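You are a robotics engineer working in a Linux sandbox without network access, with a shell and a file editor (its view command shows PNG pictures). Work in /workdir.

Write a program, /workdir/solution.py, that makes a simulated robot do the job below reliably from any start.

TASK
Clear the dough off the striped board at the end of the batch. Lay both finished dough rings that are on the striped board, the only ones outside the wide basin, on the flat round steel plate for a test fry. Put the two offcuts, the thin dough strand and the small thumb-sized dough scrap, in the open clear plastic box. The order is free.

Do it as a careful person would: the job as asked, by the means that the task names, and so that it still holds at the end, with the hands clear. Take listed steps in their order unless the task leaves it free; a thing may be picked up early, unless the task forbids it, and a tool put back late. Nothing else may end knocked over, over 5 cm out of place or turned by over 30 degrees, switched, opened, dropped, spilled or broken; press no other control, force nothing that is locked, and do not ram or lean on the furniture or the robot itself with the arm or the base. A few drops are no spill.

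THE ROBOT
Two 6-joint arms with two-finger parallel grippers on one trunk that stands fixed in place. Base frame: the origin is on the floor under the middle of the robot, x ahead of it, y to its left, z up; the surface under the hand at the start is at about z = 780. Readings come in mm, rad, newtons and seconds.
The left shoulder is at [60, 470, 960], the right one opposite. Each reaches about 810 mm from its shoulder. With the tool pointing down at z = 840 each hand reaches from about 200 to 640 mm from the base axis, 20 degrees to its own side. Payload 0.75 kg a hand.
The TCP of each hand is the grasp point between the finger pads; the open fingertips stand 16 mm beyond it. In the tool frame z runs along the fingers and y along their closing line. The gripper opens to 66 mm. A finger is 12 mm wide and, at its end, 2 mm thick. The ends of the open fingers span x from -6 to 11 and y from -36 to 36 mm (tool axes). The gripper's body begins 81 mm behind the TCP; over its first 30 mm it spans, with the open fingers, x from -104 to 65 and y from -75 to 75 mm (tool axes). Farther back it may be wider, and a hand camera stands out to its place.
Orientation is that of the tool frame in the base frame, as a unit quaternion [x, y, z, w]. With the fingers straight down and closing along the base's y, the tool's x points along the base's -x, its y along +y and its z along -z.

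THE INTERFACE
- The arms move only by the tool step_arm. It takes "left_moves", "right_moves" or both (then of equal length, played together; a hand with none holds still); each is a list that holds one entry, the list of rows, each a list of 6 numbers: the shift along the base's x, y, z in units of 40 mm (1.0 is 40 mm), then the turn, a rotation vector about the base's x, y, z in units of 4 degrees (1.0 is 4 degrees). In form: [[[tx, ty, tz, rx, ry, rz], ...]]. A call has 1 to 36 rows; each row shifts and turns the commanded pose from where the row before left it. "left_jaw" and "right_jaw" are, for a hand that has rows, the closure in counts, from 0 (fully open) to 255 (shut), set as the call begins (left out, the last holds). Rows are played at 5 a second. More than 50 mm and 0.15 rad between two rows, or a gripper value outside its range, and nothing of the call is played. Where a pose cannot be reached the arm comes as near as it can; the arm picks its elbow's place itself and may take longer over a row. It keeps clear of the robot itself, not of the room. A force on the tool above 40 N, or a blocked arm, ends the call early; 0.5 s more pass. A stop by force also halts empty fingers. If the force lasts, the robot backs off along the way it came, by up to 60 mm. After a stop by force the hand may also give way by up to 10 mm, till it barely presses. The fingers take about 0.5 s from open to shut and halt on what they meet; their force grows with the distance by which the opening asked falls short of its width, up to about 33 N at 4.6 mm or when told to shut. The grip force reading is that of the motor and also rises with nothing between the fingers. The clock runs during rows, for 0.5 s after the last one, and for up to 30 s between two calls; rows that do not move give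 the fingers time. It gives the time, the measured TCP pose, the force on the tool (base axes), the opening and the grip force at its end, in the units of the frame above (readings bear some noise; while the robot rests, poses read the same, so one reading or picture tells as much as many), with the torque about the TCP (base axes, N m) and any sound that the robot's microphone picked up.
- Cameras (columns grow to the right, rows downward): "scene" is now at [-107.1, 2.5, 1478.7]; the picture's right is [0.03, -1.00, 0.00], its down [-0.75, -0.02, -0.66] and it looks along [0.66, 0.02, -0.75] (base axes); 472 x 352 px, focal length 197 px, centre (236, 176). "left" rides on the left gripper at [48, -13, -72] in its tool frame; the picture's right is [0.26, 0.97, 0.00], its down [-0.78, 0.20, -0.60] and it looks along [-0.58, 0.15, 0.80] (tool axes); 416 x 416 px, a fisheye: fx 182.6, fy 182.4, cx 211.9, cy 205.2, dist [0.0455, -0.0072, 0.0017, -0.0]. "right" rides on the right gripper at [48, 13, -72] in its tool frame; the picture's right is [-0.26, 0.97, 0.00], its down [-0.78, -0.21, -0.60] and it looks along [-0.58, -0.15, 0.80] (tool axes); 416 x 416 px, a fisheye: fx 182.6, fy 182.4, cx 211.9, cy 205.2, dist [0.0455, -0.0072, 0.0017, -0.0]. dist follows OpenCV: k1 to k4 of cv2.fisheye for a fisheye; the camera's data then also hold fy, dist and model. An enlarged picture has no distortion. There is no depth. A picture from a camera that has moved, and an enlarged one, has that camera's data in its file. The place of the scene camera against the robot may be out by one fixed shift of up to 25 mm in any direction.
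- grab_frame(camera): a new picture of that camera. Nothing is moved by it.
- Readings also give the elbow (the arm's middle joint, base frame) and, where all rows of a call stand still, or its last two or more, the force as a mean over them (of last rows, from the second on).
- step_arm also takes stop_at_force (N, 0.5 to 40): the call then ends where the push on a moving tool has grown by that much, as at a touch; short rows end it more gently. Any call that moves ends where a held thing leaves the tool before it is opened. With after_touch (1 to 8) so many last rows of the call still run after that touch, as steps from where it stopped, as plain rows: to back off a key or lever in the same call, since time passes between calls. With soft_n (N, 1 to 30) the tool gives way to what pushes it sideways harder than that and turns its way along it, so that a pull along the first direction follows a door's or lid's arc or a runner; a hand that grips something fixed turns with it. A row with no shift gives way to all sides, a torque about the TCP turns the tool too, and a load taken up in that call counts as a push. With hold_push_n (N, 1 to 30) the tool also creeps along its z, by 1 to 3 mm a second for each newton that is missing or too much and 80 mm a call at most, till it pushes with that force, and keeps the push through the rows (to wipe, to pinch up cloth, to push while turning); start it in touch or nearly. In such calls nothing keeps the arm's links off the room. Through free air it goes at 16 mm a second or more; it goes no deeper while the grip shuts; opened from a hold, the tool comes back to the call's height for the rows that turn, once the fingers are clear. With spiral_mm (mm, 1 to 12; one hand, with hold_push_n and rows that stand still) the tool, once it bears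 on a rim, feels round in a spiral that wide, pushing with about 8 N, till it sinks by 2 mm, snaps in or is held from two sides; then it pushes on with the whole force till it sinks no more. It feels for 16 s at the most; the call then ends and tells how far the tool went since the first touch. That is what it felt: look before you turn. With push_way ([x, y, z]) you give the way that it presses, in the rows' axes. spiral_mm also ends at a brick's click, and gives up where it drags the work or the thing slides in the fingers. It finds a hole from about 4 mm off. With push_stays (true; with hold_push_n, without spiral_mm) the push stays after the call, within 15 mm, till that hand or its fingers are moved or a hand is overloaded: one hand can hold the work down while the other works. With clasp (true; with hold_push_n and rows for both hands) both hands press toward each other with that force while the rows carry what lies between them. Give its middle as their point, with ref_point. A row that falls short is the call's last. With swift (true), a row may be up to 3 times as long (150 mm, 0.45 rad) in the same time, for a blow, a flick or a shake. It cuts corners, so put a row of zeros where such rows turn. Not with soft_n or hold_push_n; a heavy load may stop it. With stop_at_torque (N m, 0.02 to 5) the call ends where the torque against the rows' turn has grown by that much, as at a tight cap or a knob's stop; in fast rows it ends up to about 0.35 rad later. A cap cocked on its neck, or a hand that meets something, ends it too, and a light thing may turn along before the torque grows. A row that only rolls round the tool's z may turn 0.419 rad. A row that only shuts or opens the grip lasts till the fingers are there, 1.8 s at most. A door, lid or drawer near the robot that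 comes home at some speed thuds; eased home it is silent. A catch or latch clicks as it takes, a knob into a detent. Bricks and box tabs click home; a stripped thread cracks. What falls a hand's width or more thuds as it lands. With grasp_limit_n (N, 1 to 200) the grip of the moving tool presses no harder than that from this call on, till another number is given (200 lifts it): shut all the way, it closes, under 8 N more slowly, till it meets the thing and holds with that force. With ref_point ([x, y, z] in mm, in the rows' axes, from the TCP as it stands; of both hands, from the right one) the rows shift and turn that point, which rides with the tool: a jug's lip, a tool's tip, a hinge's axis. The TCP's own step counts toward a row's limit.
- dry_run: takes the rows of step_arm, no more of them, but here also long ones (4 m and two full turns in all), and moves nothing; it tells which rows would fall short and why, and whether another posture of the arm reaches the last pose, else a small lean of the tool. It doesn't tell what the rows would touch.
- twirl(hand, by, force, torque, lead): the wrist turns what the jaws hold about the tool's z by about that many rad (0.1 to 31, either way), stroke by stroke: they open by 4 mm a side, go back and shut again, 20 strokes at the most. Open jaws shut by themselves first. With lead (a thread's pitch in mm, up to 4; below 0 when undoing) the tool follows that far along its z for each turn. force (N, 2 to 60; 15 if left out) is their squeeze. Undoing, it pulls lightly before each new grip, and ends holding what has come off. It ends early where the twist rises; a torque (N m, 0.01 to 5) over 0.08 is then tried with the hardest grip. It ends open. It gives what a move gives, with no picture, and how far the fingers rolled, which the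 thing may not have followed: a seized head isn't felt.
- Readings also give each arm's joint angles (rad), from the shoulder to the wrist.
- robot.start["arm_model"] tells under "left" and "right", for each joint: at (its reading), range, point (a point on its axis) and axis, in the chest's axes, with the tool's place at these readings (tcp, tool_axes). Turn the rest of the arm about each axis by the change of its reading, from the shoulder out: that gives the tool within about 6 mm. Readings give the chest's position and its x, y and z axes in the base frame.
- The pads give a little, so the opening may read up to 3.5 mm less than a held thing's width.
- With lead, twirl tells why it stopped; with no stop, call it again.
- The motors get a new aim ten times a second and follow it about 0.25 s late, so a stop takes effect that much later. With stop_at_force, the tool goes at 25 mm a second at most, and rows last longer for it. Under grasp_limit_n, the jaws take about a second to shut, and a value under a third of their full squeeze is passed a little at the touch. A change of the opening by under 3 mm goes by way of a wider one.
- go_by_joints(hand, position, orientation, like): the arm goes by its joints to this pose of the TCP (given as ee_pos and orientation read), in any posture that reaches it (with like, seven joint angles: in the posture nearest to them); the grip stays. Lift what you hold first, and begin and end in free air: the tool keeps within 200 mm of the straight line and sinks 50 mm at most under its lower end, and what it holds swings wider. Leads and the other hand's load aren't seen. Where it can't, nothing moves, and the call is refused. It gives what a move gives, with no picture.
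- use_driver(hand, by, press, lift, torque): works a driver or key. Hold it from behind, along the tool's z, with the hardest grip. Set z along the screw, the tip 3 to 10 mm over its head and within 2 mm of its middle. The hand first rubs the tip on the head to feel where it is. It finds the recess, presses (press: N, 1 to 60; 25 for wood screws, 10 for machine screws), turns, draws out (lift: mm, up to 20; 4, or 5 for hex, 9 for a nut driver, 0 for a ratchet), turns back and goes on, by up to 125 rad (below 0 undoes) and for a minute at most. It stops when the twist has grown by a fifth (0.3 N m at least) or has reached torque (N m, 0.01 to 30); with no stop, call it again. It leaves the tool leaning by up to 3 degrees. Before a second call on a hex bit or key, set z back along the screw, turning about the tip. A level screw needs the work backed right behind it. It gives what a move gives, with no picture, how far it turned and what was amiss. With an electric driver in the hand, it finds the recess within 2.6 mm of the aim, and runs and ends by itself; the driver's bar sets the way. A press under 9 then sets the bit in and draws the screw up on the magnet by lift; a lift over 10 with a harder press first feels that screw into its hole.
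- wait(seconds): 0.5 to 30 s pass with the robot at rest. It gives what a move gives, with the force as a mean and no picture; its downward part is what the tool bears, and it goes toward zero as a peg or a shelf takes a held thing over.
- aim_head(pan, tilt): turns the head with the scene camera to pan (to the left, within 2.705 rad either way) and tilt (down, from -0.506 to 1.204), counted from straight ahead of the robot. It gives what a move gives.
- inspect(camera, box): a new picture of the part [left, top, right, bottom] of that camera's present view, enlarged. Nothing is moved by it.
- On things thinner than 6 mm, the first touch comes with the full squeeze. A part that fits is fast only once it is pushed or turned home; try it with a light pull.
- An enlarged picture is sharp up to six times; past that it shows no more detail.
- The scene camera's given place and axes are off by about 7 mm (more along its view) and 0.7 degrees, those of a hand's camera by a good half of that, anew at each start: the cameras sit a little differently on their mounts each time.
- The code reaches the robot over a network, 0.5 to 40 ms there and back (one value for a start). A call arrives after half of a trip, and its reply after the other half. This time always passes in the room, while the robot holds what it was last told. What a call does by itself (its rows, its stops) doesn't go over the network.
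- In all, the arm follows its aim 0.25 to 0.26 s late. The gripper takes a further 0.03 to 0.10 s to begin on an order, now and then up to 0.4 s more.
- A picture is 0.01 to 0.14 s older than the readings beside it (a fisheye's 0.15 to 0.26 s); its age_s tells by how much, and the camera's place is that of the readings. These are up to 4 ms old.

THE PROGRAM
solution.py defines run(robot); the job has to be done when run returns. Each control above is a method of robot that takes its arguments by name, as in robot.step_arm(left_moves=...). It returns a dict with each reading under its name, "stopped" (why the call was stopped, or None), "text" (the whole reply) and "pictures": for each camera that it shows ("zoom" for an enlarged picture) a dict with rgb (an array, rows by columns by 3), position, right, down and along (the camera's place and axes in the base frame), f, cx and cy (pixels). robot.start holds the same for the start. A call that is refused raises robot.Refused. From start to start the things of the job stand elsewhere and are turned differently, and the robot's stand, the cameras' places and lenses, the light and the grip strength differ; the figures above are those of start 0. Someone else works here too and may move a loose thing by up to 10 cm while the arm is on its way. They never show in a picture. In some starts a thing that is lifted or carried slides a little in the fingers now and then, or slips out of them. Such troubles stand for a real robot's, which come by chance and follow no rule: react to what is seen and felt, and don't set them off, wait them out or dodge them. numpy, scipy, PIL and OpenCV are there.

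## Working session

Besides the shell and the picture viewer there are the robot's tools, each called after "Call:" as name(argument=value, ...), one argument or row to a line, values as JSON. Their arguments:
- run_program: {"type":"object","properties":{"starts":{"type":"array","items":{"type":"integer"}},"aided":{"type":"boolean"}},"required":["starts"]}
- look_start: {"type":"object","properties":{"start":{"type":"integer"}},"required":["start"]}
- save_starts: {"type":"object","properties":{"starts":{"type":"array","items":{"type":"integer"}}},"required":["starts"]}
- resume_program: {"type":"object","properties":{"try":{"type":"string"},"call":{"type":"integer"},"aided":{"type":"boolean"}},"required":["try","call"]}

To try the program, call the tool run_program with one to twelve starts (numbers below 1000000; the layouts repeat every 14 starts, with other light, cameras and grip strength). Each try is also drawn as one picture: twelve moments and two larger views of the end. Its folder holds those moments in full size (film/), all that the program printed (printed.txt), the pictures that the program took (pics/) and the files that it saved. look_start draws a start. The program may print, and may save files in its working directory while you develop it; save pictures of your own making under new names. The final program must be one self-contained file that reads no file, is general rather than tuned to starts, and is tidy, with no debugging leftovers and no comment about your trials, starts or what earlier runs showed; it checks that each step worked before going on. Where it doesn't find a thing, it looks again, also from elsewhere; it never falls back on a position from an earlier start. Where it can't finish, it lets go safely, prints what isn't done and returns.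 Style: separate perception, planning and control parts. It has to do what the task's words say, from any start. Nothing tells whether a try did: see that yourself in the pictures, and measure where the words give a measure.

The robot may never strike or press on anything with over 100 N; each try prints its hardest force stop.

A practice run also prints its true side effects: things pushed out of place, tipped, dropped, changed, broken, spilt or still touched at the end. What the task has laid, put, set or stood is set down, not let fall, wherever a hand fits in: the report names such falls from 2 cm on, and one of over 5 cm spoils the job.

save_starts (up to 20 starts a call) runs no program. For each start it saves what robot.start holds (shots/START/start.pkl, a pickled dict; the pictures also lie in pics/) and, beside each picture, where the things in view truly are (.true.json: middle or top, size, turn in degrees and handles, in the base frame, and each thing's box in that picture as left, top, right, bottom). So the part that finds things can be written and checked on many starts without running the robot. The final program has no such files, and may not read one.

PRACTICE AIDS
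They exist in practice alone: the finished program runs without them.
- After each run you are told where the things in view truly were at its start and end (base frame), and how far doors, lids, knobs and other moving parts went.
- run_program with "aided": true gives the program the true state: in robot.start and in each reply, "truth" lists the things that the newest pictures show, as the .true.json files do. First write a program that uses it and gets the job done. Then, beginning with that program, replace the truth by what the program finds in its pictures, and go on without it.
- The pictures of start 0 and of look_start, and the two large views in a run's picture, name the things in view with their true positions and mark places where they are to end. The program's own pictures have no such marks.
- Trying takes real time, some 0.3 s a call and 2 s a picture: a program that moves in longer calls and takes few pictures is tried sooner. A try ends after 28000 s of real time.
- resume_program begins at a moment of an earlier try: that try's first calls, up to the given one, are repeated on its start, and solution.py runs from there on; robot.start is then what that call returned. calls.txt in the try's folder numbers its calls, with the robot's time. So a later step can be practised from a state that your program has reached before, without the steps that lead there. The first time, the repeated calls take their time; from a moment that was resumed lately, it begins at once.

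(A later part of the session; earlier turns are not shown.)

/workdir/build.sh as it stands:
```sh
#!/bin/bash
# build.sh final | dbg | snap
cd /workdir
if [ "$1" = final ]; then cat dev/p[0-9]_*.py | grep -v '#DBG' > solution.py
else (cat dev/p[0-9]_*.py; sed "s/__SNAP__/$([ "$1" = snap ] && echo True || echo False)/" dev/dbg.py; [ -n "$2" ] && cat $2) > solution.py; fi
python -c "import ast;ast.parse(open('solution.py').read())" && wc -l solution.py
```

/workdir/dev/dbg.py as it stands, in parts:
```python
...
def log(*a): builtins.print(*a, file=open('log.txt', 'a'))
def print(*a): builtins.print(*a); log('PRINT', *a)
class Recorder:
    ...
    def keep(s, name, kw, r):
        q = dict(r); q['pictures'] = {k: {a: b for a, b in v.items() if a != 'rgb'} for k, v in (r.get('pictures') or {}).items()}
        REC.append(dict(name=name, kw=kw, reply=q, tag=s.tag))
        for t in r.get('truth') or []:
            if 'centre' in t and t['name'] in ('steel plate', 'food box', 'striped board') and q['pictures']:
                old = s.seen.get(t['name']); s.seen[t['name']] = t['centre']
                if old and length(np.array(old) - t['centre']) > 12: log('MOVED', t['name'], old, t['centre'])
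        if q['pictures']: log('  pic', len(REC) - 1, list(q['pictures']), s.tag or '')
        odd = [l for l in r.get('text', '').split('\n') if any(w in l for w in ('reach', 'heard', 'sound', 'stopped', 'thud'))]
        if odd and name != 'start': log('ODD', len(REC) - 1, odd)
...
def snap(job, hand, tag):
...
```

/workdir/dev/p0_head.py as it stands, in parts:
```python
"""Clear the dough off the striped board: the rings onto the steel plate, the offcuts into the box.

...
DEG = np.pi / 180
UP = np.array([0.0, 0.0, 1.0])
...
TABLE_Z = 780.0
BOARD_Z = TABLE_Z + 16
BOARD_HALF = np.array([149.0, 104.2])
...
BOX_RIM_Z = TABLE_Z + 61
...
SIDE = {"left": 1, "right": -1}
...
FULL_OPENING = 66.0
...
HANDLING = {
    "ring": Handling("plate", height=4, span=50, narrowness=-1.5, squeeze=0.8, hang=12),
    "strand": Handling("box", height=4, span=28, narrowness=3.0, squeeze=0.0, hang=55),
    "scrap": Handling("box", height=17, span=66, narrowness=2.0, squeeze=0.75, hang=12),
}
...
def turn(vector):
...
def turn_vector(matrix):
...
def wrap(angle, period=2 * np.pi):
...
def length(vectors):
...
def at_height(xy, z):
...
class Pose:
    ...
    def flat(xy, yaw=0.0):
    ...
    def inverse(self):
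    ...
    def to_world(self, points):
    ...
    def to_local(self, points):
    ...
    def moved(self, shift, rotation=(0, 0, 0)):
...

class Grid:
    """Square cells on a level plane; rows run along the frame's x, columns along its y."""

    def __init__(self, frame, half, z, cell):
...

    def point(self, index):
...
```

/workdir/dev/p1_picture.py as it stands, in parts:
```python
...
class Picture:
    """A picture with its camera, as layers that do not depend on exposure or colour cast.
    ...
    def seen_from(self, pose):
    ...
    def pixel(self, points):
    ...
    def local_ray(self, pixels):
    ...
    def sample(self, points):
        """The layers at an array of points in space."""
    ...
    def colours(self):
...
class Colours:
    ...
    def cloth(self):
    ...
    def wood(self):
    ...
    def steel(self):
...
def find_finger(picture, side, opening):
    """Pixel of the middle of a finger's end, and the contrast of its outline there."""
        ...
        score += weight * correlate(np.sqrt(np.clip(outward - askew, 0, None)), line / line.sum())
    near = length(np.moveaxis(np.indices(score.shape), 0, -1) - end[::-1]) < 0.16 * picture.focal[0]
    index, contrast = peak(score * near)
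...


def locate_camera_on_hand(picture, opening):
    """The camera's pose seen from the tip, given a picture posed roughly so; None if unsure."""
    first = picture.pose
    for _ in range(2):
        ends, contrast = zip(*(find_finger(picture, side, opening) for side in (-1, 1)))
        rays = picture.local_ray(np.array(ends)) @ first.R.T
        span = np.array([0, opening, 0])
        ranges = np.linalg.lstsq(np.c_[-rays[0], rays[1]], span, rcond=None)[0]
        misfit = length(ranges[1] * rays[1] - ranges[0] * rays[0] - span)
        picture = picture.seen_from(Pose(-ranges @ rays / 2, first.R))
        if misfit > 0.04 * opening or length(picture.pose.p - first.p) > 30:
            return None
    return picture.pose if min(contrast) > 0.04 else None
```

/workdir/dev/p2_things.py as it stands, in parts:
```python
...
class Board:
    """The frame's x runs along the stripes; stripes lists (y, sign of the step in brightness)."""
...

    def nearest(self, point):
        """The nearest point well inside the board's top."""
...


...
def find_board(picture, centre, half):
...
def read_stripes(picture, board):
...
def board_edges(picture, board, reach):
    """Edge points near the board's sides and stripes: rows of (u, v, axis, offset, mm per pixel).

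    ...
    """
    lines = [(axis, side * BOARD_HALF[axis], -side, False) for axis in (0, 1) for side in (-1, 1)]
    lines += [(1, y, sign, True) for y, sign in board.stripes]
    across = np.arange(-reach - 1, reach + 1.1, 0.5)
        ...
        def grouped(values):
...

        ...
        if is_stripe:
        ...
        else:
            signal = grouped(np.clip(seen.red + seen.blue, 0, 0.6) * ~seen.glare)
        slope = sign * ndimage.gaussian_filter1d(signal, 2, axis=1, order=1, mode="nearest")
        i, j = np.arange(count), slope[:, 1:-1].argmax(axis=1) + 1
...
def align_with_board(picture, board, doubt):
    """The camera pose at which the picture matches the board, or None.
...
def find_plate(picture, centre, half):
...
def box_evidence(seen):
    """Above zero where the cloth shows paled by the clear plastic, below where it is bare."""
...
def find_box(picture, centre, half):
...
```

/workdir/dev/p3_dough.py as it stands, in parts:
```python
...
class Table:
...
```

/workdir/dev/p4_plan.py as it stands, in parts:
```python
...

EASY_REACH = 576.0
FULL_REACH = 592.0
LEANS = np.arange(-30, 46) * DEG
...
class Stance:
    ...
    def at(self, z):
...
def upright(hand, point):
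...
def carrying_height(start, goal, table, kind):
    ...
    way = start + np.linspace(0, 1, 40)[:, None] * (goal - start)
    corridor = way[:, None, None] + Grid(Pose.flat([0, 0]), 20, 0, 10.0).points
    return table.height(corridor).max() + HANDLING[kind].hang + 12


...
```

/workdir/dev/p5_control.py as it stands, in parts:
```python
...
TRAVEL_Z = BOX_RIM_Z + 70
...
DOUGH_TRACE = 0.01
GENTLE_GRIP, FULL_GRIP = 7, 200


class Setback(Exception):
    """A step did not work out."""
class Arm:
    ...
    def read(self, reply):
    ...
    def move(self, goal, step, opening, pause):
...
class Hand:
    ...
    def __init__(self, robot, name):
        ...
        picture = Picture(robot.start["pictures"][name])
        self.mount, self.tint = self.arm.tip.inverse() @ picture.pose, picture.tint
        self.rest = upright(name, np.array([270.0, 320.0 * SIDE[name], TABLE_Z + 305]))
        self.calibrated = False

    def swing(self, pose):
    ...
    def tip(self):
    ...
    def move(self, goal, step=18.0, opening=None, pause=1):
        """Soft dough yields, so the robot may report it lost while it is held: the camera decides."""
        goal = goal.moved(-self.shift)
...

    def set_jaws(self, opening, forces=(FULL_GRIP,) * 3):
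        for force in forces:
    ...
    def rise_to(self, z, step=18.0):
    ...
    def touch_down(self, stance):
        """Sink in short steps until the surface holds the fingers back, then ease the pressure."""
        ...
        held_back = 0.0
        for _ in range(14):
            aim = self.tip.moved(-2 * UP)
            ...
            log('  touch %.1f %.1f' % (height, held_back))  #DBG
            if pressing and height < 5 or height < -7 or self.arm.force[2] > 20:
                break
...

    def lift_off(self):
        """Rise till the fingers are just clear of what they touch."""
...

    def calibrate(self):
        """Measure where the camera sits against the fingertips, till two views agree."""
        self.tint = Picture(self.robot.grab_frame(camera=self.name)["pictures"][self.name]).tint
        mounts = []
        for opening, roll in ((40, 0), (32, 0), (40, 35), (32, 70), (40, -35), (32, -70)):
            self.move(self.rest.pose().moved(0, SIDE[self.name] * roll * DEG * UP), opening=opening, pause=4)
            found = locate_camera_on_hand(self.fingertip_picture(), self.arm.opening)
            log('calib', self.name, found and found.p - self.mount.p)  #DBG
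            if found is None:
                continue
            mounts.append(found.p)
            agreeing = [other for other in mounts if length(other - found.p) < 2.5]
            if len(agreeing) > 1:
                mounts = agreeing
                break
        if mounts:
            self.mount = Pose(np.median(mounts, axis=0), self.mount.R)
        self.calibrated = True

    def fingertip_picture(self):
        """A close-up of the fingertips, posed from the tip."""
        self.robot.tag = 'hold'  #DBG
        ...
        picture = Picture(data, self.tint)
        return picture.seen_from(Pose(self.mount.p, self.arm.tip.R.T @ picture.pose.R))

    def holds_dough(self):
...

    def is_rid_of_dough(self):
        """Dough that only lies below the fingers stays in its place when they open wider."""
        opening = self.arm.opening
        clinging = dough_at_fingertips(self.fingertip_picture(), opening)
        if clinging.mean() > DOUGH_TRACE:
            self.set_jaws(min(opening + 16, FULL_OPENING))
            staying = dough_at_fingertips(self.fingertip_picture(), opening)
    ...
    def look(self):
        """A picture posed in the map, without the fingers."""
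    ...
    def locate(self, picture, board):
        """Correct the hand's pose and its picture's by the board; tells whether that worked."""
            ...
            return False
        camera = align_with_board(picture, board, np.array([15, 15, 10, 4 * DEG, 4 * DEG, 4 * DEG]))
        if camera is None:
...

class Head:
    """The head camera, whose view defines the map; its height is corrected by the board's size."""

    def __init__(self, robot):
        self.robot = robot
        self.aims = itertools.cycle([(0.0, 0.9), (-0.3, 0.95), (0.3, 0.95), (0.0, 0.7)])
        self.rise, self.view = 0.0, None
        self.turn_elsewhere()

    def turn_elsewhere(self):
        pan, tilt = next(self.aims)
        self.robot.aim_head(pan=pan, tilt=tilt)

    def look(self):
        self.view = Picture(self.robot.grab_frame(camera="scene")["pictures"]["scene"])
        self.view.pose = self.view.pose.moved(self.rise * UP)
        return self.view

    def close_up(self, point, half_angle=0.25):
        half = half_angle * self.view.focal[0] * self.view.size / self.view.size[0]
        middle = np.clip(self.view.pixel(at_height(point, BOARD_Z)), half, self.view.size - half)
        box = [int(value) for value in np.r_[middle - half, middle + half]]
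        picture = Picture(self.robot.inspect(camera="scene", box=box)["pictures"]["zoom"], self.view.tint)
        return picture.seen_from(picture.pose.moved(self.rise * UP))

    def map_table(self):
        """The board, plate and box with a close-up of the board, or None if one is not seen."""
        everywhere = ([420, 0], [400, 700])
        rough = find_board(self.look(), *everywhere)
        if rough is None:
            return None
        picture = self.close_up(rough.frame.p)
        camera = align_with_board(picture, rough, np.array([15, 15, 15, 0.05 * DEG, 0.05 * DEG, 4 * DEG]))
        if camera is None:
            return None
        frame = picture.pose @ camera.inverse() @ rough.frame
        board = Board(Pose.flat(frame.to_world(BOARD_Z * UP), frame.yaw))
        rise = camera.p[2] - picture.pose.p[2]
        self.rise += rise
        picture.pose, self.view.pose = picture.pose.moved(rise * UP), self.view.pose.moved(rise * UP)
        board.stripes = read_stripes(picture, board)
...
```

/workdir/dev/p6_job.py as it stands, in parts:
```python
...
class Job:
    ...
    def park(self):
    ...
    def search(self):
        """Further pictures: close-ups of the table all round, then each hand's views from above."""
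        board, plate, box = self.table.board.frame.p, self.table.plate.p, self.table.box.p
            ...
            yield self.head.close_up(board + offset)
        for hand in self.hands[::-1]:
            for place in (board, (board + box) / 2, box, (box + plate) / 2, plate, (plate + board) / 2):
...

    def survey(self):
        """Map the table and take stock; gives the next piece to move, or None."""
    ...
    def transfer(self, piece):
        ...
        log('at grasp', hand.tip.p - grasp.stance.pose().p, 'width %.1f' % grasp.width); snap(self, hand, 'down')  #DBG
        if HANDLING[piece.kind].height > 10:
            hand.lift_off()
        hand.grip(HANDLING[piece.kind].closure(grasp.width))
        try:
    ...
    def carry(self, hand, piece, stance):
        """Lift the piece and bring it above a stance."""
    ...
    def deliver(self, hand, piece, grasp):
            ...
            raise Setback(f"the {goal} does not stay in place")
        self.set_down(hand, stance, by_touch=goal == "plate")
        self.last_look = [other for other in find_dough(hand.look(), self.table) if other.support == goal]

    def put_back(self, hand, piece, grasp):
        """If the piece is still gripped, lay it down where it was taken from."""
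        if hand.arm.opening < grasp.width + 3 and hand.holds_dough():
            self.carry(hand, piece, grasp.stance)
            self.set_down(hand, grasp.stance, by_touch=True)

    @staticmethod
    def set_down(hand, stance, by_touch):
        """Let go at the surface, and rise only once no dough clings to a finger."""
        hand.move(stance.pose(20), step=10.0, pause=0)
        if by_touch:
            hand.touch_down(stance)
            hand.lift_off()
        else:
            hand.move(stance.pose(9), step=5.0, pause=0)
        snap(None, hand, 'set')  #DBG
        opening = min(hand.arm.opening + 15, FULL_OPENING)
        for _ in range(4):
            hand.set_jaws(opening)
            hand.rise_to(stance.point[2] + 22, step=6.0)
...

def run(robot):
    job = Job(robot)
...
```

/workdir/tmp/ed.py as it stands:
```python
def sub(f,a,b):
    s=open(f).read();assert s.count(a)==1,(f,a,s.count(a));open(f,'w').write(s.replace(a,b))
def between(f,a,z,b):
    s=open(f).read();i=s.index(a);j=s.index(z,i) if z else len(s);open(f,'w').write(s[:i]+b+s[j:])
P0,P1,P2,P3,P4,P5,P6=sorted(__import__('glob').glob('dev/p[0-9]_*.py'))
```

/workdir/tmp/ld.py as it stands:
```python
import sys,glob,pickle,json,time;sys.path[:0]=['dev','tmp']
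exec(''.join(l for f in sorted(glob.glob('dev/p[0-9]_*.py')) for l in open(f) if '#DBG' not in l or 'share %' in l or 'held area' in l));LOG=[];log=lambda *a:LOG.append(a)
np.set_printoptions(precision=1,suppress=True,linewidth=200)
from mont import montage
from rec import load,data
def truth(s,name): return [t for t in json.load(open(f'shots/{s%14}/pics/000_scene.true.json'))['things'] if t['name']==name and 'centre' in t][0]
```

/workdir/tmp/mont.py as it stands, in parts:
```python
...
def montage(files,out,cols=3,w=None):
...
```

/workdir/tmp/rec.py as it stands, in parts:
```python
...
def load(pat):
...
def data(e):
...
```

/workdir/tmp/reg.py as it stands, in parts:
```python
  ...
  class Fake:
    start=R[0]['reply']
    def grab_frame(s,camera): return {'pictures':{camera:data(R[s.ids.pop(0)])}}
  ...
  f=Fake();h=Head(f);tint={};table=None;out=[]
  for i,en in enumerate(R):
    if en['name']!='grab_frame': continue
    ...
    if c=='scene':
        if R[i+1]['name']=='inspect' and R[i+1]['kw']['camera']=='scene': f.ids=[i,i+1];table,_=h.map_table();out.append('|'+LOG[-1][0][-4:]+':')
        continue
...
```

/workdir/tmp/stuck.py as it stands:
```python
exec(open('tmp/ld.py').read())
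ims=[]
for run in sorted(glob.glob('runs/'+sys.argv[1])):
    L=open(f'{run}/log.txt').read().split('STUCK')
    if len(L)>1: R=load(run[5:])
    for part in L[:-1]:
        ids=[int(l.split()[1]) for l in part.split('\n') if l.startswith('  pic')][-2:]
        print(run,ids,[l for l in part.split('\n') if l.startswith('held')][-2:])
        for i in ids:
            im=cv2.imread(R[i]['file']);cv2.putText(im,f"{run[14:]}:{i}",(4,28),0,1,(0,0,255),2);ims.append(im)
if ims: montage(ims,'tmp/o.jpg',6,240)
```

```bash
cd /workdir && cat > tmp/e.py <<'E'
exec(open('tmp/ed.py').read())
between(P1,"def locate_camera_on_hand",None,'''def locate_camera_on_hand(picture, opening):
    """The camera's pose seen from the tip, given a picture posed roughly so; None if unsure."""
    first, closing_line = picture.pose, np.array([0.0, 1.0, 0.0])
    for _ in range(2):
        ends, contrast = zip(*(find_finger(picture, side, opening) for side in (-1, 1)))
        rays = picture.local_ray(np.array(ends)) @ first.R.T
        normal = np.cross(*rays) / length(np.cross(*rays))
        roll = normal[1] * np.cross(closing_line, normal)
        rays = rays @ turn(roll).T
        ranges = np.linalg.lstsq(np.c_[-rays[0], rays[1]], opening * closing_line, rcond=None)[0]
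        picture = picture.seen_from(Pose(-ranges @ rays / 2, turn(roll) @ first.R))
        if length(roll) > 8 * DEG or length(picture.pose.p - first.p) > 30:
            return None
    return picture.pose if min(contrast) > 0.04 else None


''')
sub(P1,"< 0.16 * picture.focal[0]","< 0.2 * picture.focal[0]")
between(P5,"        mounts = []\n","    def fingertip_picture",'''        mounts = []
        for opening, roll in ((40, 70), (34, 45), (40, 15), (34, -15), (40, -45), (34, -70)):
            pose = self.rest.pose().moved(0, SIDE[self.name] * roll * DEG * UP)
            self.move(pose, opening=opening, pause=4)
            found = locate_camera_on_hand(self.fingertip_picture(), self.arm.opening)
            log('calib', self.name, found and found.p - self.mount.p, found and turn_vector(found.R @ self.mount.R.T) / DEG)  #DBG
            if found is None:
                continue
            mounts.append(np.r_[found.p - self.mount.p, turn_vector(found.R @ self.mount.R.T)])
            agreeing = [other for other in mounts if length(other - mounts[-1]) < 2.5]
            if len(agreeing) > 1:
                mounts = agreeing
                break
        if mounts:
            self.mount = self.mount.moved(*np.split(np.median(mounts, axis=0), 2))
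        self.calibrated = True

''')
sub(P5,"        return picture.seen_from(Pose(self.mount.p, self.arm.tip.R.T @ picture.pose.R))\n",
"""        askance = (self.arm.tip @ self.given_mount).R.T @ picture.pose.R
        return picture.seen_from(Pose(self.mount.p, self.mount.R @ askance))
""")
sub(P5,"        self.mount, self.tint = self.arm.tip.inverse() @ picture.pose, picture.tint\n",
"        self.mount = self.given_mount = self.arm.tip.inverse() @ picture.pose\n        self.tint = picture.tint\n")
sub(P5,"for _ in range(14):","for _ in range(20):")
sub(P5,"height < -7","height < -18")
between(P5,"    def lift_off","    def calibrate",'''    def lift_off(self, clearance):
        """Take the load off fingers that touch, and rise on till they are that far clear."""
        touching = self.tip.p[2]
        for _ in range(8):
            self.move(self.tip.moved(1.3 * UP), pause=0)
            log('  lift %.1f' % (self.tip.p[2] - touching))  #DBG
            if not clearance or self.tip.p[2] > touching + clearance:
                break

''')
sub(P6,'''        if HANDLING[piece.kind].height > 10:
            hand.lift_off()
''','''        hand.lift_off(clearance=1.5 if piece.kind == "scrap" else 0.0)
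''')
sub(P6,"            hand.lift_off()","            hand.lift_off(clearance=1.5)")
sub(P4,"EASY_REACH = 576.0\nFULL_REACH = 592.0","EASY_REACH = 572.0\nFULL_REACH = 582.0")
between(P5,'        """Soft dough yields','    def set_jaws','''        """Go to a pose, and on past stops that are false alarms: friction in the joints can read
        as a force in free air, and soft dough that yields in the fingers can read as lost."""
        goal, force_stops = goal.moved(-self.shift), 0
        for _ in range(10):
            stopped = self.arm.move(goal.moved(0, -self.swing(goal) @ self.twist), step, opening, pause)
            if not stopped:
                return
            if "left the tool" in stopped:
                if not self.holds_dough():
                    break
            elif force_stops or self.tip.p[2] < BOX_RIM_Z + 15:
                break
            else:
                force_stops, step = 1, step / 2
        raise Setback(f"the {self.name} arm {stopped}")

''')
between(P6,"        for hand in self.hands[::-1]:","    def survey",'''        places = (board, (board + box) / 2, box, (box + plate) / 2, plate, (plate + board) / 2)
        for hand in self.hands:
            for place in (place for place in places if SIDE[hand.name] * place[1] > -30):
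                hand.move(upright(hand.name, place).at(TRAVEL_Z + 15), opening=FULL_OPENING)
                picture = hand.look()
                hand.locate(picture, self.table.board)
                yield picture
            hand.park()

''')
between(P6,"    def put_back","def run(robot)",'''    def put_back(self, hand, piece, grasp):
        """After a setback, let go low over the place of the grasp if any dough may be in the fingers."""
        if hand.arm.opening > grasp.width + 3:
            return
        if length((hand.tip.p - grasp.stance.point)[:2]) > 30:
            if not hand.holds_dough():
                return
            self.carry(hand, piece, grasp.stance)
        hand.move(grasp.stance.pose(HANDLING[piece.kind].height + 5), step=6.0)
        hand.let_go()


''')
sub(P6,'''        self.set_down(hand, stance, by_touch=goal == "plate")
''','''        hand.move(stance.pose(20), step=10.0, pause=0)
        if goal == "plate":
            hand.touch_down(stance)
            hand.lift_off(clearance=1.5)
        else:
            hand.move(stance.pose(9), step=5.0, pause=0)
        snap(None, hand, 'set')  #DBG
        hand.let_go()
        snap(None, hand, 'left')  #DBG
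''')
sub(P5,"    def calibrate(self)",'''    def let_go(self):
        """Open where the hand is, and leave only once no dough clings to a finger."""
        low, opening = self.tip, min(self.arm.opening + 15, FULL_OPENING)
        for _ in range(4):
            self.set_jaws(opening)
            self.rise_to(low.p[2] + 15, step=6.0)
            if self.is_rid_of_dough():
                break
            log('STUCK')  #DBG
            self.move(low.moved(2 * UP), step=5.0, pause=0)
        self.rise_to(low.p[2] + 75, step=10.0)

    def calibrate(self)''')
E
python tmp/e.py && ./build.sh dbg;  python tmp/cal.py 023_start309 | cut -c1-100; python tmp/stuck.py '023*'; cp tmp/o.jpg tmp/o2.jpg; grep -B6 'map failed' runs/023_start309/log.txt | cut -c1-60 | xargs -d'\n'; grep -c . runs/023_start309/calls.txt; ls runs/023_start309/pics | wc -l; grep -E -B3 'score 0.(4|5|6[0-4])' runs/023*/log.txt | grep -E 'pic|score' | cut -c15-70 | xargs -d'\n'
```

```text
1410 solution.py
023_start309 16 left 32.0 misfit 3.5 [ 9.7 22.4] [-8.4  2.7  1.5] None
runs/023_start305 [124, 126] ['held area 49.25', 'held area 12.5']
runs/023_start307 [125, 127] ['held area 96.0', 'held area 39.25']
runs/023_start308 [127, 129] ['held area 79.5', 'held area 45.5']
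runs/023_start308 [133, 135] ['held area 88.25', 'held area 68.25']
runs/023_start309 [365, 367] ['held area 44.75', 'held area 58.75']
  mv l 22 [ 270.  320. 1085.] err [-0.   0.2 13.3] [ 1.1 -1.   pic 110 ['scene']    pic 111 ['zoom']    share 0.74 91   plate score 0.55   box score 0.85 map failed   pic 113 ['scene']    pic 114 ['zoom']    share 0.75 91   plate score 0.47   box score 0.82 map failed
416
334
304/log.txt-  pic 118 ['zoom'] hold 304/log.txt-  pic 119 ['scene']  304/log.txt:  box score 0.64 309/log.txt-  pic 110 ['scene']  309/log.txt-  pic 111 ['zoom']  309/log.txt:  plate score 0.55 309/log.txt-  pic 113 ['scene']  309/log.txt-  pic 114 ['zoom']  309/log.txt:  plate score 0.47 309/log.txt-  pic 400 ['zoom'] hold 309/log.txt-  pic 401 ['scene']  309/log.txt:  box score 0.60
```

View /workdir/tmp/o.jpg

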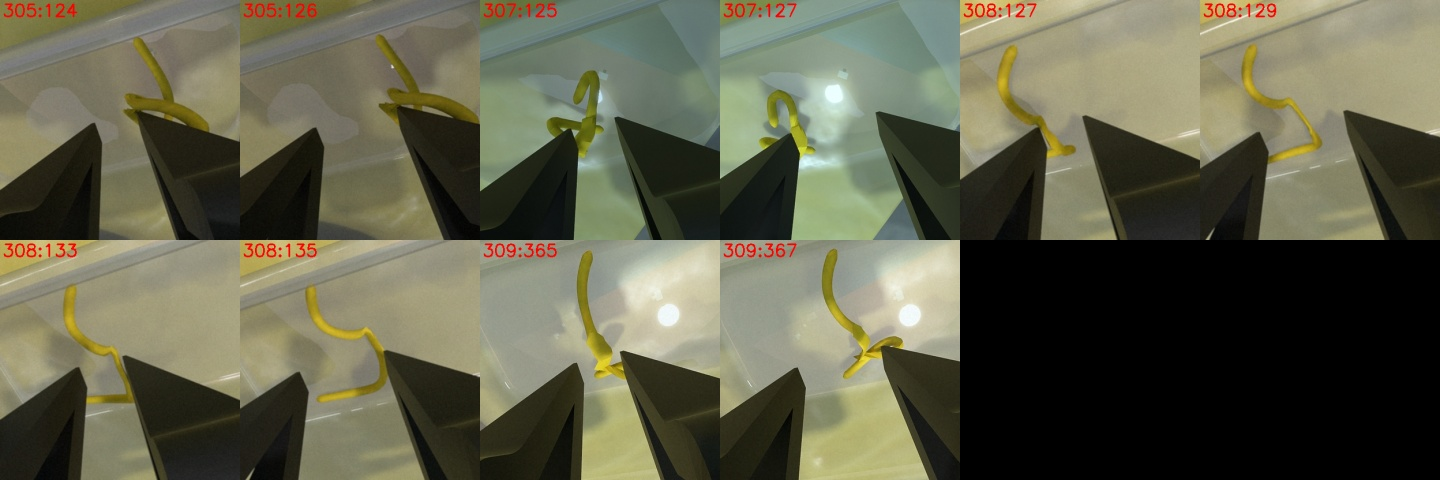

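```bash
cd /workdir && cat > tmp/e.py <<'E'
exec(open('tmp/ed.py').read())
between(P5,"        low, opening = self.tip","    def calibrate",'''        low, opening = self.tip, min(self.arm.opening + 18, FULL_OPENING)
        for _ in range(5):
            self.set_jaws(opening)
            if all(self.is_rid_of_dough(low.p[2] + lift) for lift in (15, 36)):
                break
            log('STUCK')  #DBG
            self.move(low, step=5.0, pause=0)
        self.rise_to(low.p[2] + 75, step=10.0)

''')
sub(P5,'''    def is_rid_of_dough(self):
        """Dough that only lies below the fingers stays in its place when they open wider."""
''','''    def is_rid_of_dough(self, z):
        """Rise and look. Dough that only lies below the fingers stays there when they open wider."""
        self.rise_to(z, step=6.0)
''')
sub(P5,"min(opening + 16, FULL_OPENING)","min(opening + 14, FULL_OPENING)")
sub(P6,"hand.move(stance.pose(9), step=5.0, pause=0)",'hand.move(stance.pose(9 if piece.kind == "scrap" else 4), step=5.0, pause=0)')
E
python tmp/e.py; cat > tmp/t.py <<'E'
exec(open('tmp/ld.py').read())
R=load('023_start309');ims=[]
for i,c in ((110,[343,233]),(113,[343,233]),(401,[266,-167])):
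    d=data(R[i]);p=Picture(d);p.pose=p.pose.moved(-27*UP);g=Grid(Pose.flat(c),180,805,1.2)
    uv=np.float32(p.pixel(g.points));im=cv2.remap(d['rgb'][...,::-1],uv[...,0],uv[...,1],1);s=p.sample(g.points)
    m=np.uint8(np.dstack([s.steel(),s.cloth(),s.wood()])*255) if i<200 else np.uint8(np.dstack([box_evidence(s).clip(-1,1)*127+128]*3))
    ims+=[im[::-1,::-1],m[::-1,::-1]];print(p.tint,[(int(100*s.red[k,150]),int(100*s.blue[k,150]),int(np.exp(s.light[k,150]))) for k in range(40,270,25)])
montage(ims,'tmp/o.jpg',6,260)
E
python tmp/t.py
```

```text
Tint(red=np.float32(0.060335636), blue=np.float32(-0.5740924), excess=0.0) [(0, 30, 138), (8, 51, 153), (8, 51, 156), (8, 51, 156), (8, 52, 158), (6, 52, 160), (5, 53, 164), (5, 54, 158), (-12, 59, 182), (0, 15, 245)]
Tint(red=np.float32(0.06347656), blue=np.float32(-0.5696397), excess=0.0) [(2, 10, 155), (8, 51, 144), (8, 50, 150), (8, 50, 150), (7, 51, 153), (6, 52, 152), (4, 52, 153), (4, 53, 152), (-17, 59, 122), (-2, 39, 245)]
Tint(red=np.float32(0.060149908), blue=np.float32(-0.57473207), excess=0.0) [(-4, 59, 68), (-5, 59, 66), (-6, 44, 161), (-2, 36, 206), (-2, 34, 189), (-3, 44, 176), (-3, 39, 188), (-2, 31, 180), (10, 42, 179), (16, 27, 144)]
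```

View /workdir/tmp/o.jpg

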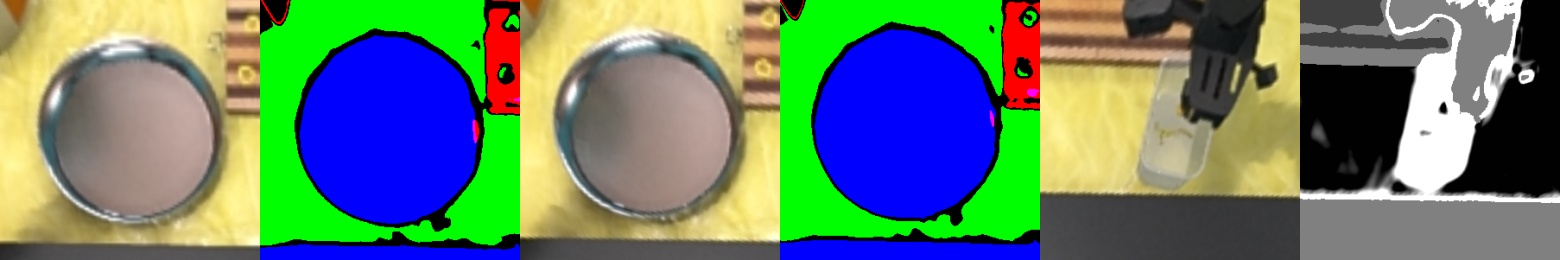

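```bash
cd /workdir && for f in runs/02[03]*/log.txt; do awk -v f=${f:14:3} 'BEGIN{printf "%s:",f} /share/{s=$2} /TABLE/{if(s<0.93)printf " %s/%s",s,$NF} END{printf " | "}' $f; done; echo; cat > tmp/t.py <<'E'
exec(open('tmp/ld.py').read())
R=load('023_start309');ims=[]
for i,rise in ((110,-27),(113,-27)):
    v=Picture(data(R[i]));v.pose=v.pose.moved(rise*UP);b=find_board(v,[420,0],[400,700])
    d=data(R[i+1]);p=Picture(d,v.tint);p.pose=p.pose.moved(rise*UP)
    cam=align_with_board(p,b,np.array([15,15,15,.05*DEG,.05*DEG,4*DEG]));print(cam.p-p.pose.p,LOG[-1])
    im=d['rgb'][...,::-1].copy();c=p.colours();sig=np.uint8(np.clip(c.red+c.blue,0,.6)*~c.glare*400)
    for q,col in ((p,(255,0,0)),(p.seen_from(cam),(0,0,255))):
        cv2.polylines(im,[np.int32(q.pixel(b.frame.to_world(at_height(BOARD_HALF*[[1,1],[1,-1],[-1,-1],[-1,1]],BOARD_Z))))],True,col)
    ims+=[im,np.dstack([sig]*3)]
montage(ims,'tmp/o.jpg',4,390)
E
python tmp/t.py
```

```text
10/: | 12/: 0.78/-26.1 0.78/-26.4 0.78/-26.4 0.78/-26.4 0.78/-26.3 | 218: | 221: | 257: 0.92/-8.5 0.92/-8.5 | 266: | 6/l: | 8/l: | 300: | 301: | 302: | 303: | 304: 0.80/-7.2 0.83/-6.9 0.78/-7.0 0.77/-6.9 0.76/-7.0 | 305: | 306: | 307: | 308: | 309: 0.78/-27.4 0.78/-27.3 0.76/-27.7 0.75/-23.1 0.76/-23.3 0.79/-23.4 0.76/-23.3 0.78/-23.6 0.79/-23.6 0.79/-23.5 0.78/-23.5 0.77/-23.3 0.76/-23.4 | 
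[-50.1  22.3  44.2] ('  share 0.74', np.int64(91))
[-42.6 -23.5  34.3] ('  share 0.76', np.int64(93))
```

View /workdir/tmp/o.jpg

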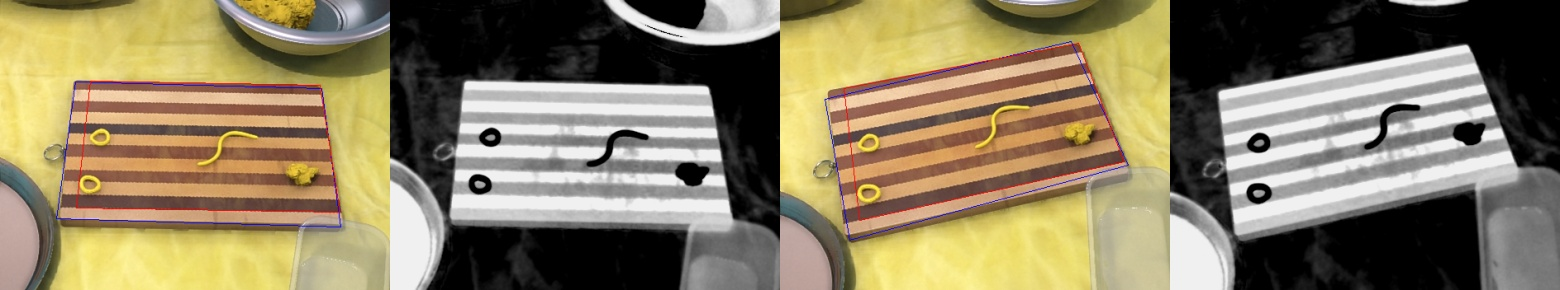

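```bash
cd /workdir && cat > tmp/e.py <<'E'
exec(open('tmp/ed.py').read())
sub(P2,"    lines = [(axis, side * BOARD_HALF[axis], -side, False) for axis in (0, 1) for side in (-1, 1)]\n",
"""    lines = [(axis, board.outline(picture.pose.p, axis, side), -side, False)
             for axis in (0, 1) for side in (-1, 1)]
""")
sub(P2,"    def nearest(self, point):",'''    def outline(self, eye, axis, side):
        """Where one side's outline appears in the top's plane; a side face in view widens it."""
        beyond = max(side * self.frame.to_local(eye)[axis] - BOARD_HALF[axis], 0)
        return side * (BOARD_HALF[axis] + beyond * (BOARD_Z - TABLE_Z - 1) / (eye[2] - TABLE_Z))

    def nearest(self, point):''')
E
python tmp/e.py; sed -i "s/f.ids=\[i,i+1\];table,_=h.map_table();out.append('|'+LOG\[-1\]\[0\]\[-4:\]+':')/f.ids=[i,i+1];table,_=h.map_table();out.append('|'+LOG[-1][0][-4:]+'@%.0f:'%h.rise)/; s/for i,en in enumerate(R):/for i,en in enumerate(R[:116]):/" tmp/reg.py
python tmp/reg.py 014_start2 014_start6 023_start309 & python tmp/reg.py 014_start5 014_start11 023_start304; wait
```

```text
Traceback (most recent call last):
  File "/workdir/tmp/reg.py", line 8, in <module>
    f=Fake();h=Head(f);tint={};table=None;out=[]
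               ~~~~^^^
  File "<string>", line 1129, in __init__
  File "<string>", line 1133, in turn_elsewhere
AttributeError: 'Fake' object has no attribute 'aim_head'
Traceback (most recent call last):
  File "/workdir/tmp/reg.py", line 8, in <module>
    f=Fake();h=Head(f);tint={};table=None;out=[]
               ~~~~^^^
  File "<string>", line 1129, in __init__
  File "<string>", line 1133, in turn_elsewhere
AttributeError: 'Fake' object has no attribute 'aim_head'
```

```bash
cd /workdir && sed -i "s/^    start=R\[0\]\['reply'\]/    start=R[0]['reply'];aim_head=lambda s,**k:0/" tmp/reg.py
python tmp/reg.py 014_start2 014_start6 023_start309 & python tmp/reg.py 014_start5 014_start11 023_start304; wait; python -c "
import json,numpy as np
t=[t for t in json.load(open('shots/8/pics/000_scene.true.json'))['things'] if t['name']=='striped board'][0];print(t.get('corners'),t.get('size'))"
```

```text
014_start5 |0.75@-2: 0.96[-12,26,-2] 0.95[-11,24,-1] 0.93[-10,24,-1] 0.93[-10,25,-1] |0.72@-2: 0.94[-12,24,-3] 0.93[-11,23,-1] 0.93[-10,23,-1] 0.93[-10,23,-1] 0.93[-10,23,-1] |0.72@-2: 0.75[-8,15,5] 0.80[-8,15,5] 0.82[-8,14,5] 0.73[-8,13,5]
014_start11 |0.91@-19: 0.86[-1,20,-1] 0.97[1,19,-3] 0.96[1,19,-3] 0.94[2,19,-3] |0.93@-19: 0.99[-2,18,-5] 0.90[-2,18,-4] 0.88[-1,18,-4] 0.86[-1,19,-3] |0.93@-19: 0.89[3,4,4] 0.92[6,6,3] 0.93[6,6,4] 0.90[6,5,4] 0.94[6,6,3] 0.91[6,6,3]
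014_start2 |1.00@-6: 0.96[-7,-15,-1] 0.94[-5,-14,-1] 0.96[-4,-14,1] 0.96[-4,-14,-1] |1.00@-5: 0.95[-4,-13,-1] 0.90[-2,-13,1] 0.81[-2,-13,0] 0.89[-2,-13,-1] |1.00@-5: 0.88[-10,-13,2] 0.89[-7,-13,2] 0.95[-7,-13,2] 0.98[-7,-13,2]
014_start6 |1.00@-15: 0.99[6,-11,3] 0.99[8,-12,2] 0.98[8,-12,2] 0.94[8,-12,3] |1.00@-15: 0.98[4,-15,-3] 0.94[7,-14,-2] 0.91[8,-15,-1] 0.91[8,-15,-2] |1.00@-15: 0.94[5,-11,-4] 0.94[6,-10,-4] |1.00@-15: 0.96[5,-10,-3] 0.92[5,-11,-4] |1.00@-15:
023_start309 |0.83@-27: 0.95[6,9,-7] 0.96[7,7,-7] 0.92[7,7,-7] 0.90[7,7,-7] |0.85@-27: 0.92[7,14,-7] 0.89[10,13,-7] 0.95[10,13,-6] 0.96[10,13,-7] |0.86@-27: 0.88[1,3,-7] 0.93[2,2,-6] 0.95[2,3,-6] 0.96[2,4,-7] |0.87@-27: |0.87@-34:
None [306.0, 210.0, 16.0]Traceback (most recent call last):
  File "/workdir/tmp/reg.py", line 13, in <module>
    if R[i+1]['name']=='inspect' and R[i+1]['kw']['camera']=='scene': f.ids=[i,i+1];table,_=h.map_table();out.append('|'+LOG[-1][0][-4:]+'@%.0f:'%h.rise)
                                                                                    ^^^^^^^
TypeError: cannot unpack non-iterable NoneType object
```

```bash
cd /workdir && cat > tmp/t.py <<'E'
exec(open('tmp/ld.py').read())
ims=[]
for run in ('014_start5','023_start304','023_start309','014_start2','014_start11','020_start12'):
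    R=load(run);i=[k for k,e in enumerate(R) if e['name']=='grab_frame' and e['kw']['camera']=='scene'][0]
    rise=float([l for l in open(f'runs/{run}/log.txt') if l.startswith('TABLE')][0].split()[-1])
    v=Picture(data(R[i]));v.pose=v.pose.moved(rise*UP);b=find_board(v,[420,0],[400,700])
    d=data(R[i+1]);p=Picture(d,v.tint);p.pose=p.pose.moved(rise*UP)
    cam=align_with_board(p,b,np.array([8,8,8,.05*DEG,.05*DEG,4*DEG]));print(run,cam and cam.p-p.pose.p,LOG[-1])
    p.pose=cam or p.pose
    g=Grid(b.frame,BOARD_HALF+22,BOARD_Z,.65);uv=np.float32(p.pixel(g.points));im=cv2.remap(d['rgb'][...,::-1],uv[...,0],uv[...,1],1)
    ed,n=board_edges(p,b,4)
    for q in b.frame.to_local(p.point(ed[:,:2],BOARD_Z))[:,:2]/.65+g.middle: cv2.circle(im,(int(q[1]),int(q[0])),1,(255,0,0),-1)
    s=p.sample(g.points);prof=np.median((s.red+s.blue)[100:-100],axis=0)
    if b.frame.R[0,1]<0: prof=prof[::-1]
    print((prof[14:50:2]*100).astype(int))
    ims.append(np.ascontiguousarray(im.transpose(1,0,2)[:,::-1]))
montage(ims,'tmp/o.jpg',3)
E
python tmp/t.py
```

```text
014_start5 [ -6.2 -24.   -0.1] ('  share 0.75', np.int64(81))
[ 1  8 10 20 27 28 29 29 29 31 39 48 51 51 51 51 51 50]
023_start304 [ -5.4 -20.4  -0.3] ('  share 0.77', np.int64(84))
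[ 7  7  9 11 15 19 26 28 29 30 31 35 45 49 50 50 50 50]
023_start309 [-3.9  8.6  0.8] ('  share 0.85', np.int64(102))
[ 2  7 15 24 26 26 26 27 34 44 48 49 48 48 48 48 48 48]
014_start2 [-10.4 -24.3   1.3] ('  share 1.00', np.int64(118))
[ 5 12 23 26 26 26 26 27 33 43 47 48 48 48 47 48 47 47]
014_start11 [ -6.4 -24.2   0.3] ('  share 0.92', np.int64(106))
[13 16 23 26 26 27 27 28 35 44 48 49 49 49 49 49 49 48]
020_start12 [ -9.2 -16.2   3.6] ('  share 0.85', np.int64(102))
[ 4 10 19 28 30 31 30 31 36 45 49 49 49 49 49 48 48 48]
```

View /workdir/tmp/o.jpg

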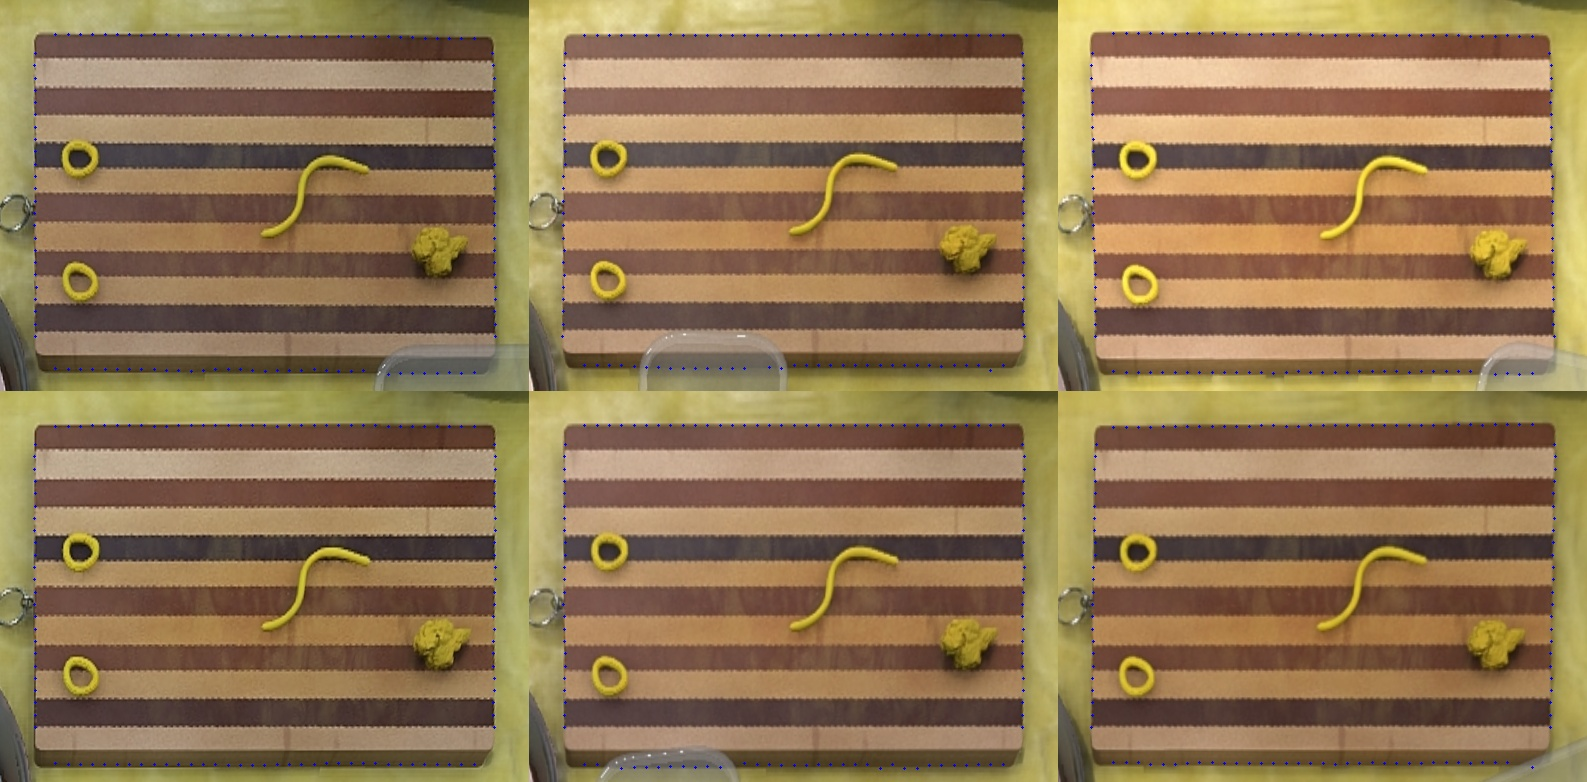

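```bash
cd /workdir && cat > tmp/e.py <<'E'
exec(open('tmp/ed.py').read())
sub(P2,"""    lines = [(axis, board.outline(picture.pose.p, axis, side), -side, False)
             for axis in (0, 1) for side in (-1, 1)]
""","    lines = [(axis, side * BOARD_HALF[axis], -side, False) for axis in (0, 1) for side in (-1, 1)]\n")
between(P2,"    def outline(self","    def nearest","")
sub(P2,"            signal = grouped(np.clip(seen.red + seen.blue, 0, 0.6) * ~seen.glare)\n",
"""            # A side face in view has a colour half way between the cloth's and the top's.
            faces_camera = sign * (offset - board.frame.to_local(picture.pose.p)[axis]) > 60
            signal = grouped(np.clip((seen.red + seen.blue) * ~seen.glare, 0.28 * faces_camera, 0.6))
""")
between(P5,"class Head:",None,'''class Head:
    """The head camera, whose view defines the map; the board's shape corrects its height and tilt."""

    def __init__(self, robot):
        self.robot = robot
        self.aims = itertools.cycle([(0.0, 0.9), (-0.3, 0.95), (0.3, 0.95), (0.0, 0.7)])
        self.correction, self.view = ORIGIN, None
        self.turn_elsewhere()

    def turn_elsewhere(self):
        pan, tilt = next(self.aims)
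        self.robot.aim_head(pan=pan, tilt=tilt)

    def corrected(self, picture):
        return picture.seen_from(self.correction @ picture.pose)

    def look(self):
        self.view = self.corrected(Picture(self.robot.grab_frame(camera="scene")["pictures"]["scene"]))
        return self.view

    def close_up(self, point, half_angle=0.25):
        half = half_angle * self.view.focal[0] * self.view.size / self.view.size[0]
        middle = np.clip(self.view.pixel(at_height(point, BOARD_Z)), half, self.view.size - half)
        reply = self.robot.inspect(camera="scene", box=[int(v) for v in np.r_[middle - half, middle + half]])
        return self.corrected(Picture(reply["pictures"]["zoom"], self.view.tint))

    def map_table(self):
        """The board, plate and box with a close-up of the board, or None if one is not seen."""
        everywhere, self.correction = ([420, 0], [400, 700]), ORIGIN
        rough = find_board(self.look(), *everywhere)
        if rough is None:
            return None
        picture = self.close_up(rough.frame.p)
        camera = align_with_board(picture, rough, HEAD_DOUBT)
        if camera is None:
            return None
        frame = picture.pose @ camera.inverse() @ rough.frame
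        board = Board(Pose.flat(frame.to_world(BOARD_Z * UP), frame.yaw))
        self.correction = board.frame @ frame.inverse()
        self.rise = BOARD_Z - frame.to_world(BOARD_Z * UP)[2]  #DBG
        picture, self.view = self.corrected(picture), self.corrected(self.view)
        board.stripes = read_stripes(picture, board)
        plate, box = find_plate(self.view, *everywhere), find_box(self.view, *everywhere)
        return (Table(board, plate, box), picture) if plate and box else None


''')
sub(P5,"np.array([15, 15, 10, 4 * DEG, 4 * DEG, 4 * DEG]))","HAND_DOUBT)")
sub(P5,"GENTLE_GRIP, FULL_GRIP = 7, 200\n","GENTLE_GRIP, FULL_GRIP = 7, 200\nHAND_DOUBT = np.array([15, 15, 10, 4 * DEG, 4 * DEG, 4 * DEG])\nHEAD_DOUBT = np.array([15, 15, 15, 0.7 * DEG, 0.7 * DEG, 4 * DEG])\n")
sub(P0,"class Grid:","ORIGIN = Pose.flat([0, 0])\n\n\nclass Grid:")
for f in (P2,P4,P5):
    s=open(f).read().replace("Pose.flat([0, 0]),","ORIGIN,");open(f,'w').write(s)
E
python tmp/e.py; cat > tmp/hd.py <<'E'
exec(open('tmp/ld.py').read())
for run in sorted(glob.glob('runs/'+sys.argv[1]))[int(sys.argv[2])::2]:
  R=load(run[5:]);s=int(run.split('start')[1])
  class Fake:
    aim_head=lambda s,**k:0
    def grab_frame(s,camera): return {'pictures':{camera:data(R[s.ids.pop(0)])}}
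    def inspect(s,camera,box): return {'pictures':{'zoom':data(R[s.ids.pop(0)])}}
  f=Fake();h=Head(f);out=[]
  I=[i for i,en in enumerate(R[:-1]) if en['name']=='grab_frame' and en['kw']['camera']=='scene' and R[i+1]['kw'].get('camera')=='scene']
  for i in (I[:1] if s!=309 else I[:6])[::-1]:
    f.ids=[i,i+1];r=h.map_table();out.append(LOG[-1][0][-4:]+'@%.0f'%h.rise)
  t=r[0];P=np.array(truth(s,'steel plate')['centre'][:2]);B=P-[-140,277];X=np.array(truth(s,'food box')['centre'][:2])
  L=open(run+'/log.txt').read().split('TABLE')[1].replace('[',' ').replace(']',' ').split();o=np.array(L[:6],float).reshape(3,2)
  F=Pose.flat(t.board.frame.p,wrap(t.board.frame.yaw,np.pi/2))
  print(s,*out,turn_vector(h.correction.R)[:2]/DEG,'plate',F.to_local(t.plate.p)[:2]-(P-B),'box',F.to_local(t.box.p)[:2]-(X-B),'old',((o[1:]-o[0])@F.R[:2,:2]-[P-B,X-B]).ravel().round())
E
python tmp/hd.py '023*' 0 & python tmp/hd.py '023*' 1; wait
```

```text
Traceback (most recent call last):
  File "/workdir/tmp/hd.py", line 11, in <module>
    f.ids=[i,i+1];r=h.map_table();out.append(LOG[-1][0][-4:]+'@%.0f'%h.rise)
                                                                     ^^^^^^
AttributeError: 'Head' object has no attribute 'rise'
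Traceback (most recent call last):
  File "/workdir/tmp/hd.py", line 11, in <module>
    f.ids=[i,i+1];r=h.map_table();out.append(LOG[-1][0][-4:]+'@%.0f'%h.rise)
                                                                     ^^^^^^
AttributeError: 'Head' object has no attribute 'rise'
```

```bash
cd /workdir && sed -i "s/or 'share %' in l/or 'share %' in l or 'self.rise =' in l/" tmp/ld.py; python tmp/hd.py '023*' 0 & python tmp/hd.py '023*' 1; wait; python tmp/reg.py 014_start5 | cut -c1-300 & python tmp/reg.py 014_start6 | cut -c1-300; wait
```

```text
300 1.00@-14 [-0.2 -0.1] plate [-1.6  2.2] box [0.4 4.7] old [-1.  3.  0.  5.]
302 1.00@2 [0.1 0.6] plate [-1.1  1.8] box [-0.2  4.7] old [-1.  1.  0.  5.]
304 0.92@-8 [ 0.3 -0.8] plate [-2.4  3.2] box [1.2 2.7] old [-3.  4.  2.  3.]
306 1.00@-9 [0.1 0.3] plate [-2.2  2.8] box [1.5 4.1] old [-2.  2.  2.  4.]
308 1.00@-9 [-0.2  0.6] plate [-3.1  2. ] box [1.2 2.4] old [-2.  2.  1.  3.]
301 1.00@-7 [0.1 0.2] plate [-1.5  2.5] box [1.7 3.8] old [-2.  2.  2.  4.]
303 1.00@-6 [-0.1  0.8] plate [-1.9  2.2] box [-0.1  4.4] old [-1.  1. -0.  5.]
305 0.96@-5 [-0.1  0.1] plate [-2.8  2.1] box [0.8 2.8] old [-2.  2.  1.  3.]
307 0.98@-13 [ 0.2 -0.2] plate [-3.2  2.5] box [0.6 3.5] old [-4.  2.  1.  3.]
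309 0.97@-23 0.97@-33 0.97@-27 0.97@-27 0.97@-27 0.97@-27 [-1.1  0.7] plate [-1.4  2.4] box [1.3 3.5] old [ 2.  3. -1.  3.]
014_start6 |1.00@-15: 0.98[9,-11,2] 0.94[9,-13,1] 0.94[9,-13,1] 0.94[9,-12,1] |1.00@-15: 0.99[9,-12,2] 0.99[9,-13,3] 0.95[9,-13,3] 0.94[9,-13,2] |1.00@-16: 0.93[6,-13,-5] 0.88[8,-13,-5] |1.00@-16: 0.97[7,-12,-4] 0.92[7,-12,-5] |1.00@-16:
014_start5 |0.95@-6: 0.98[-14,23,0] 0.96[-15,23,-1] 0.95[-15,22,-2] 0.93[-15,22,-1] |0.95@-6: 0.91[-15,24,1] 0.91[-15,22,1] 0.94[-15,22,1] 0.94[-15,22,1] 0.94[-15,22,1] |0.95@-6: 0.85[-10,15,7] 0.84[-11,14,5] 0.81[-11,13,4] 0.81[-11,13,5]
```

```bash
cd /workdir && ./build.sh dbg
```

```text
1417 solution.py
```

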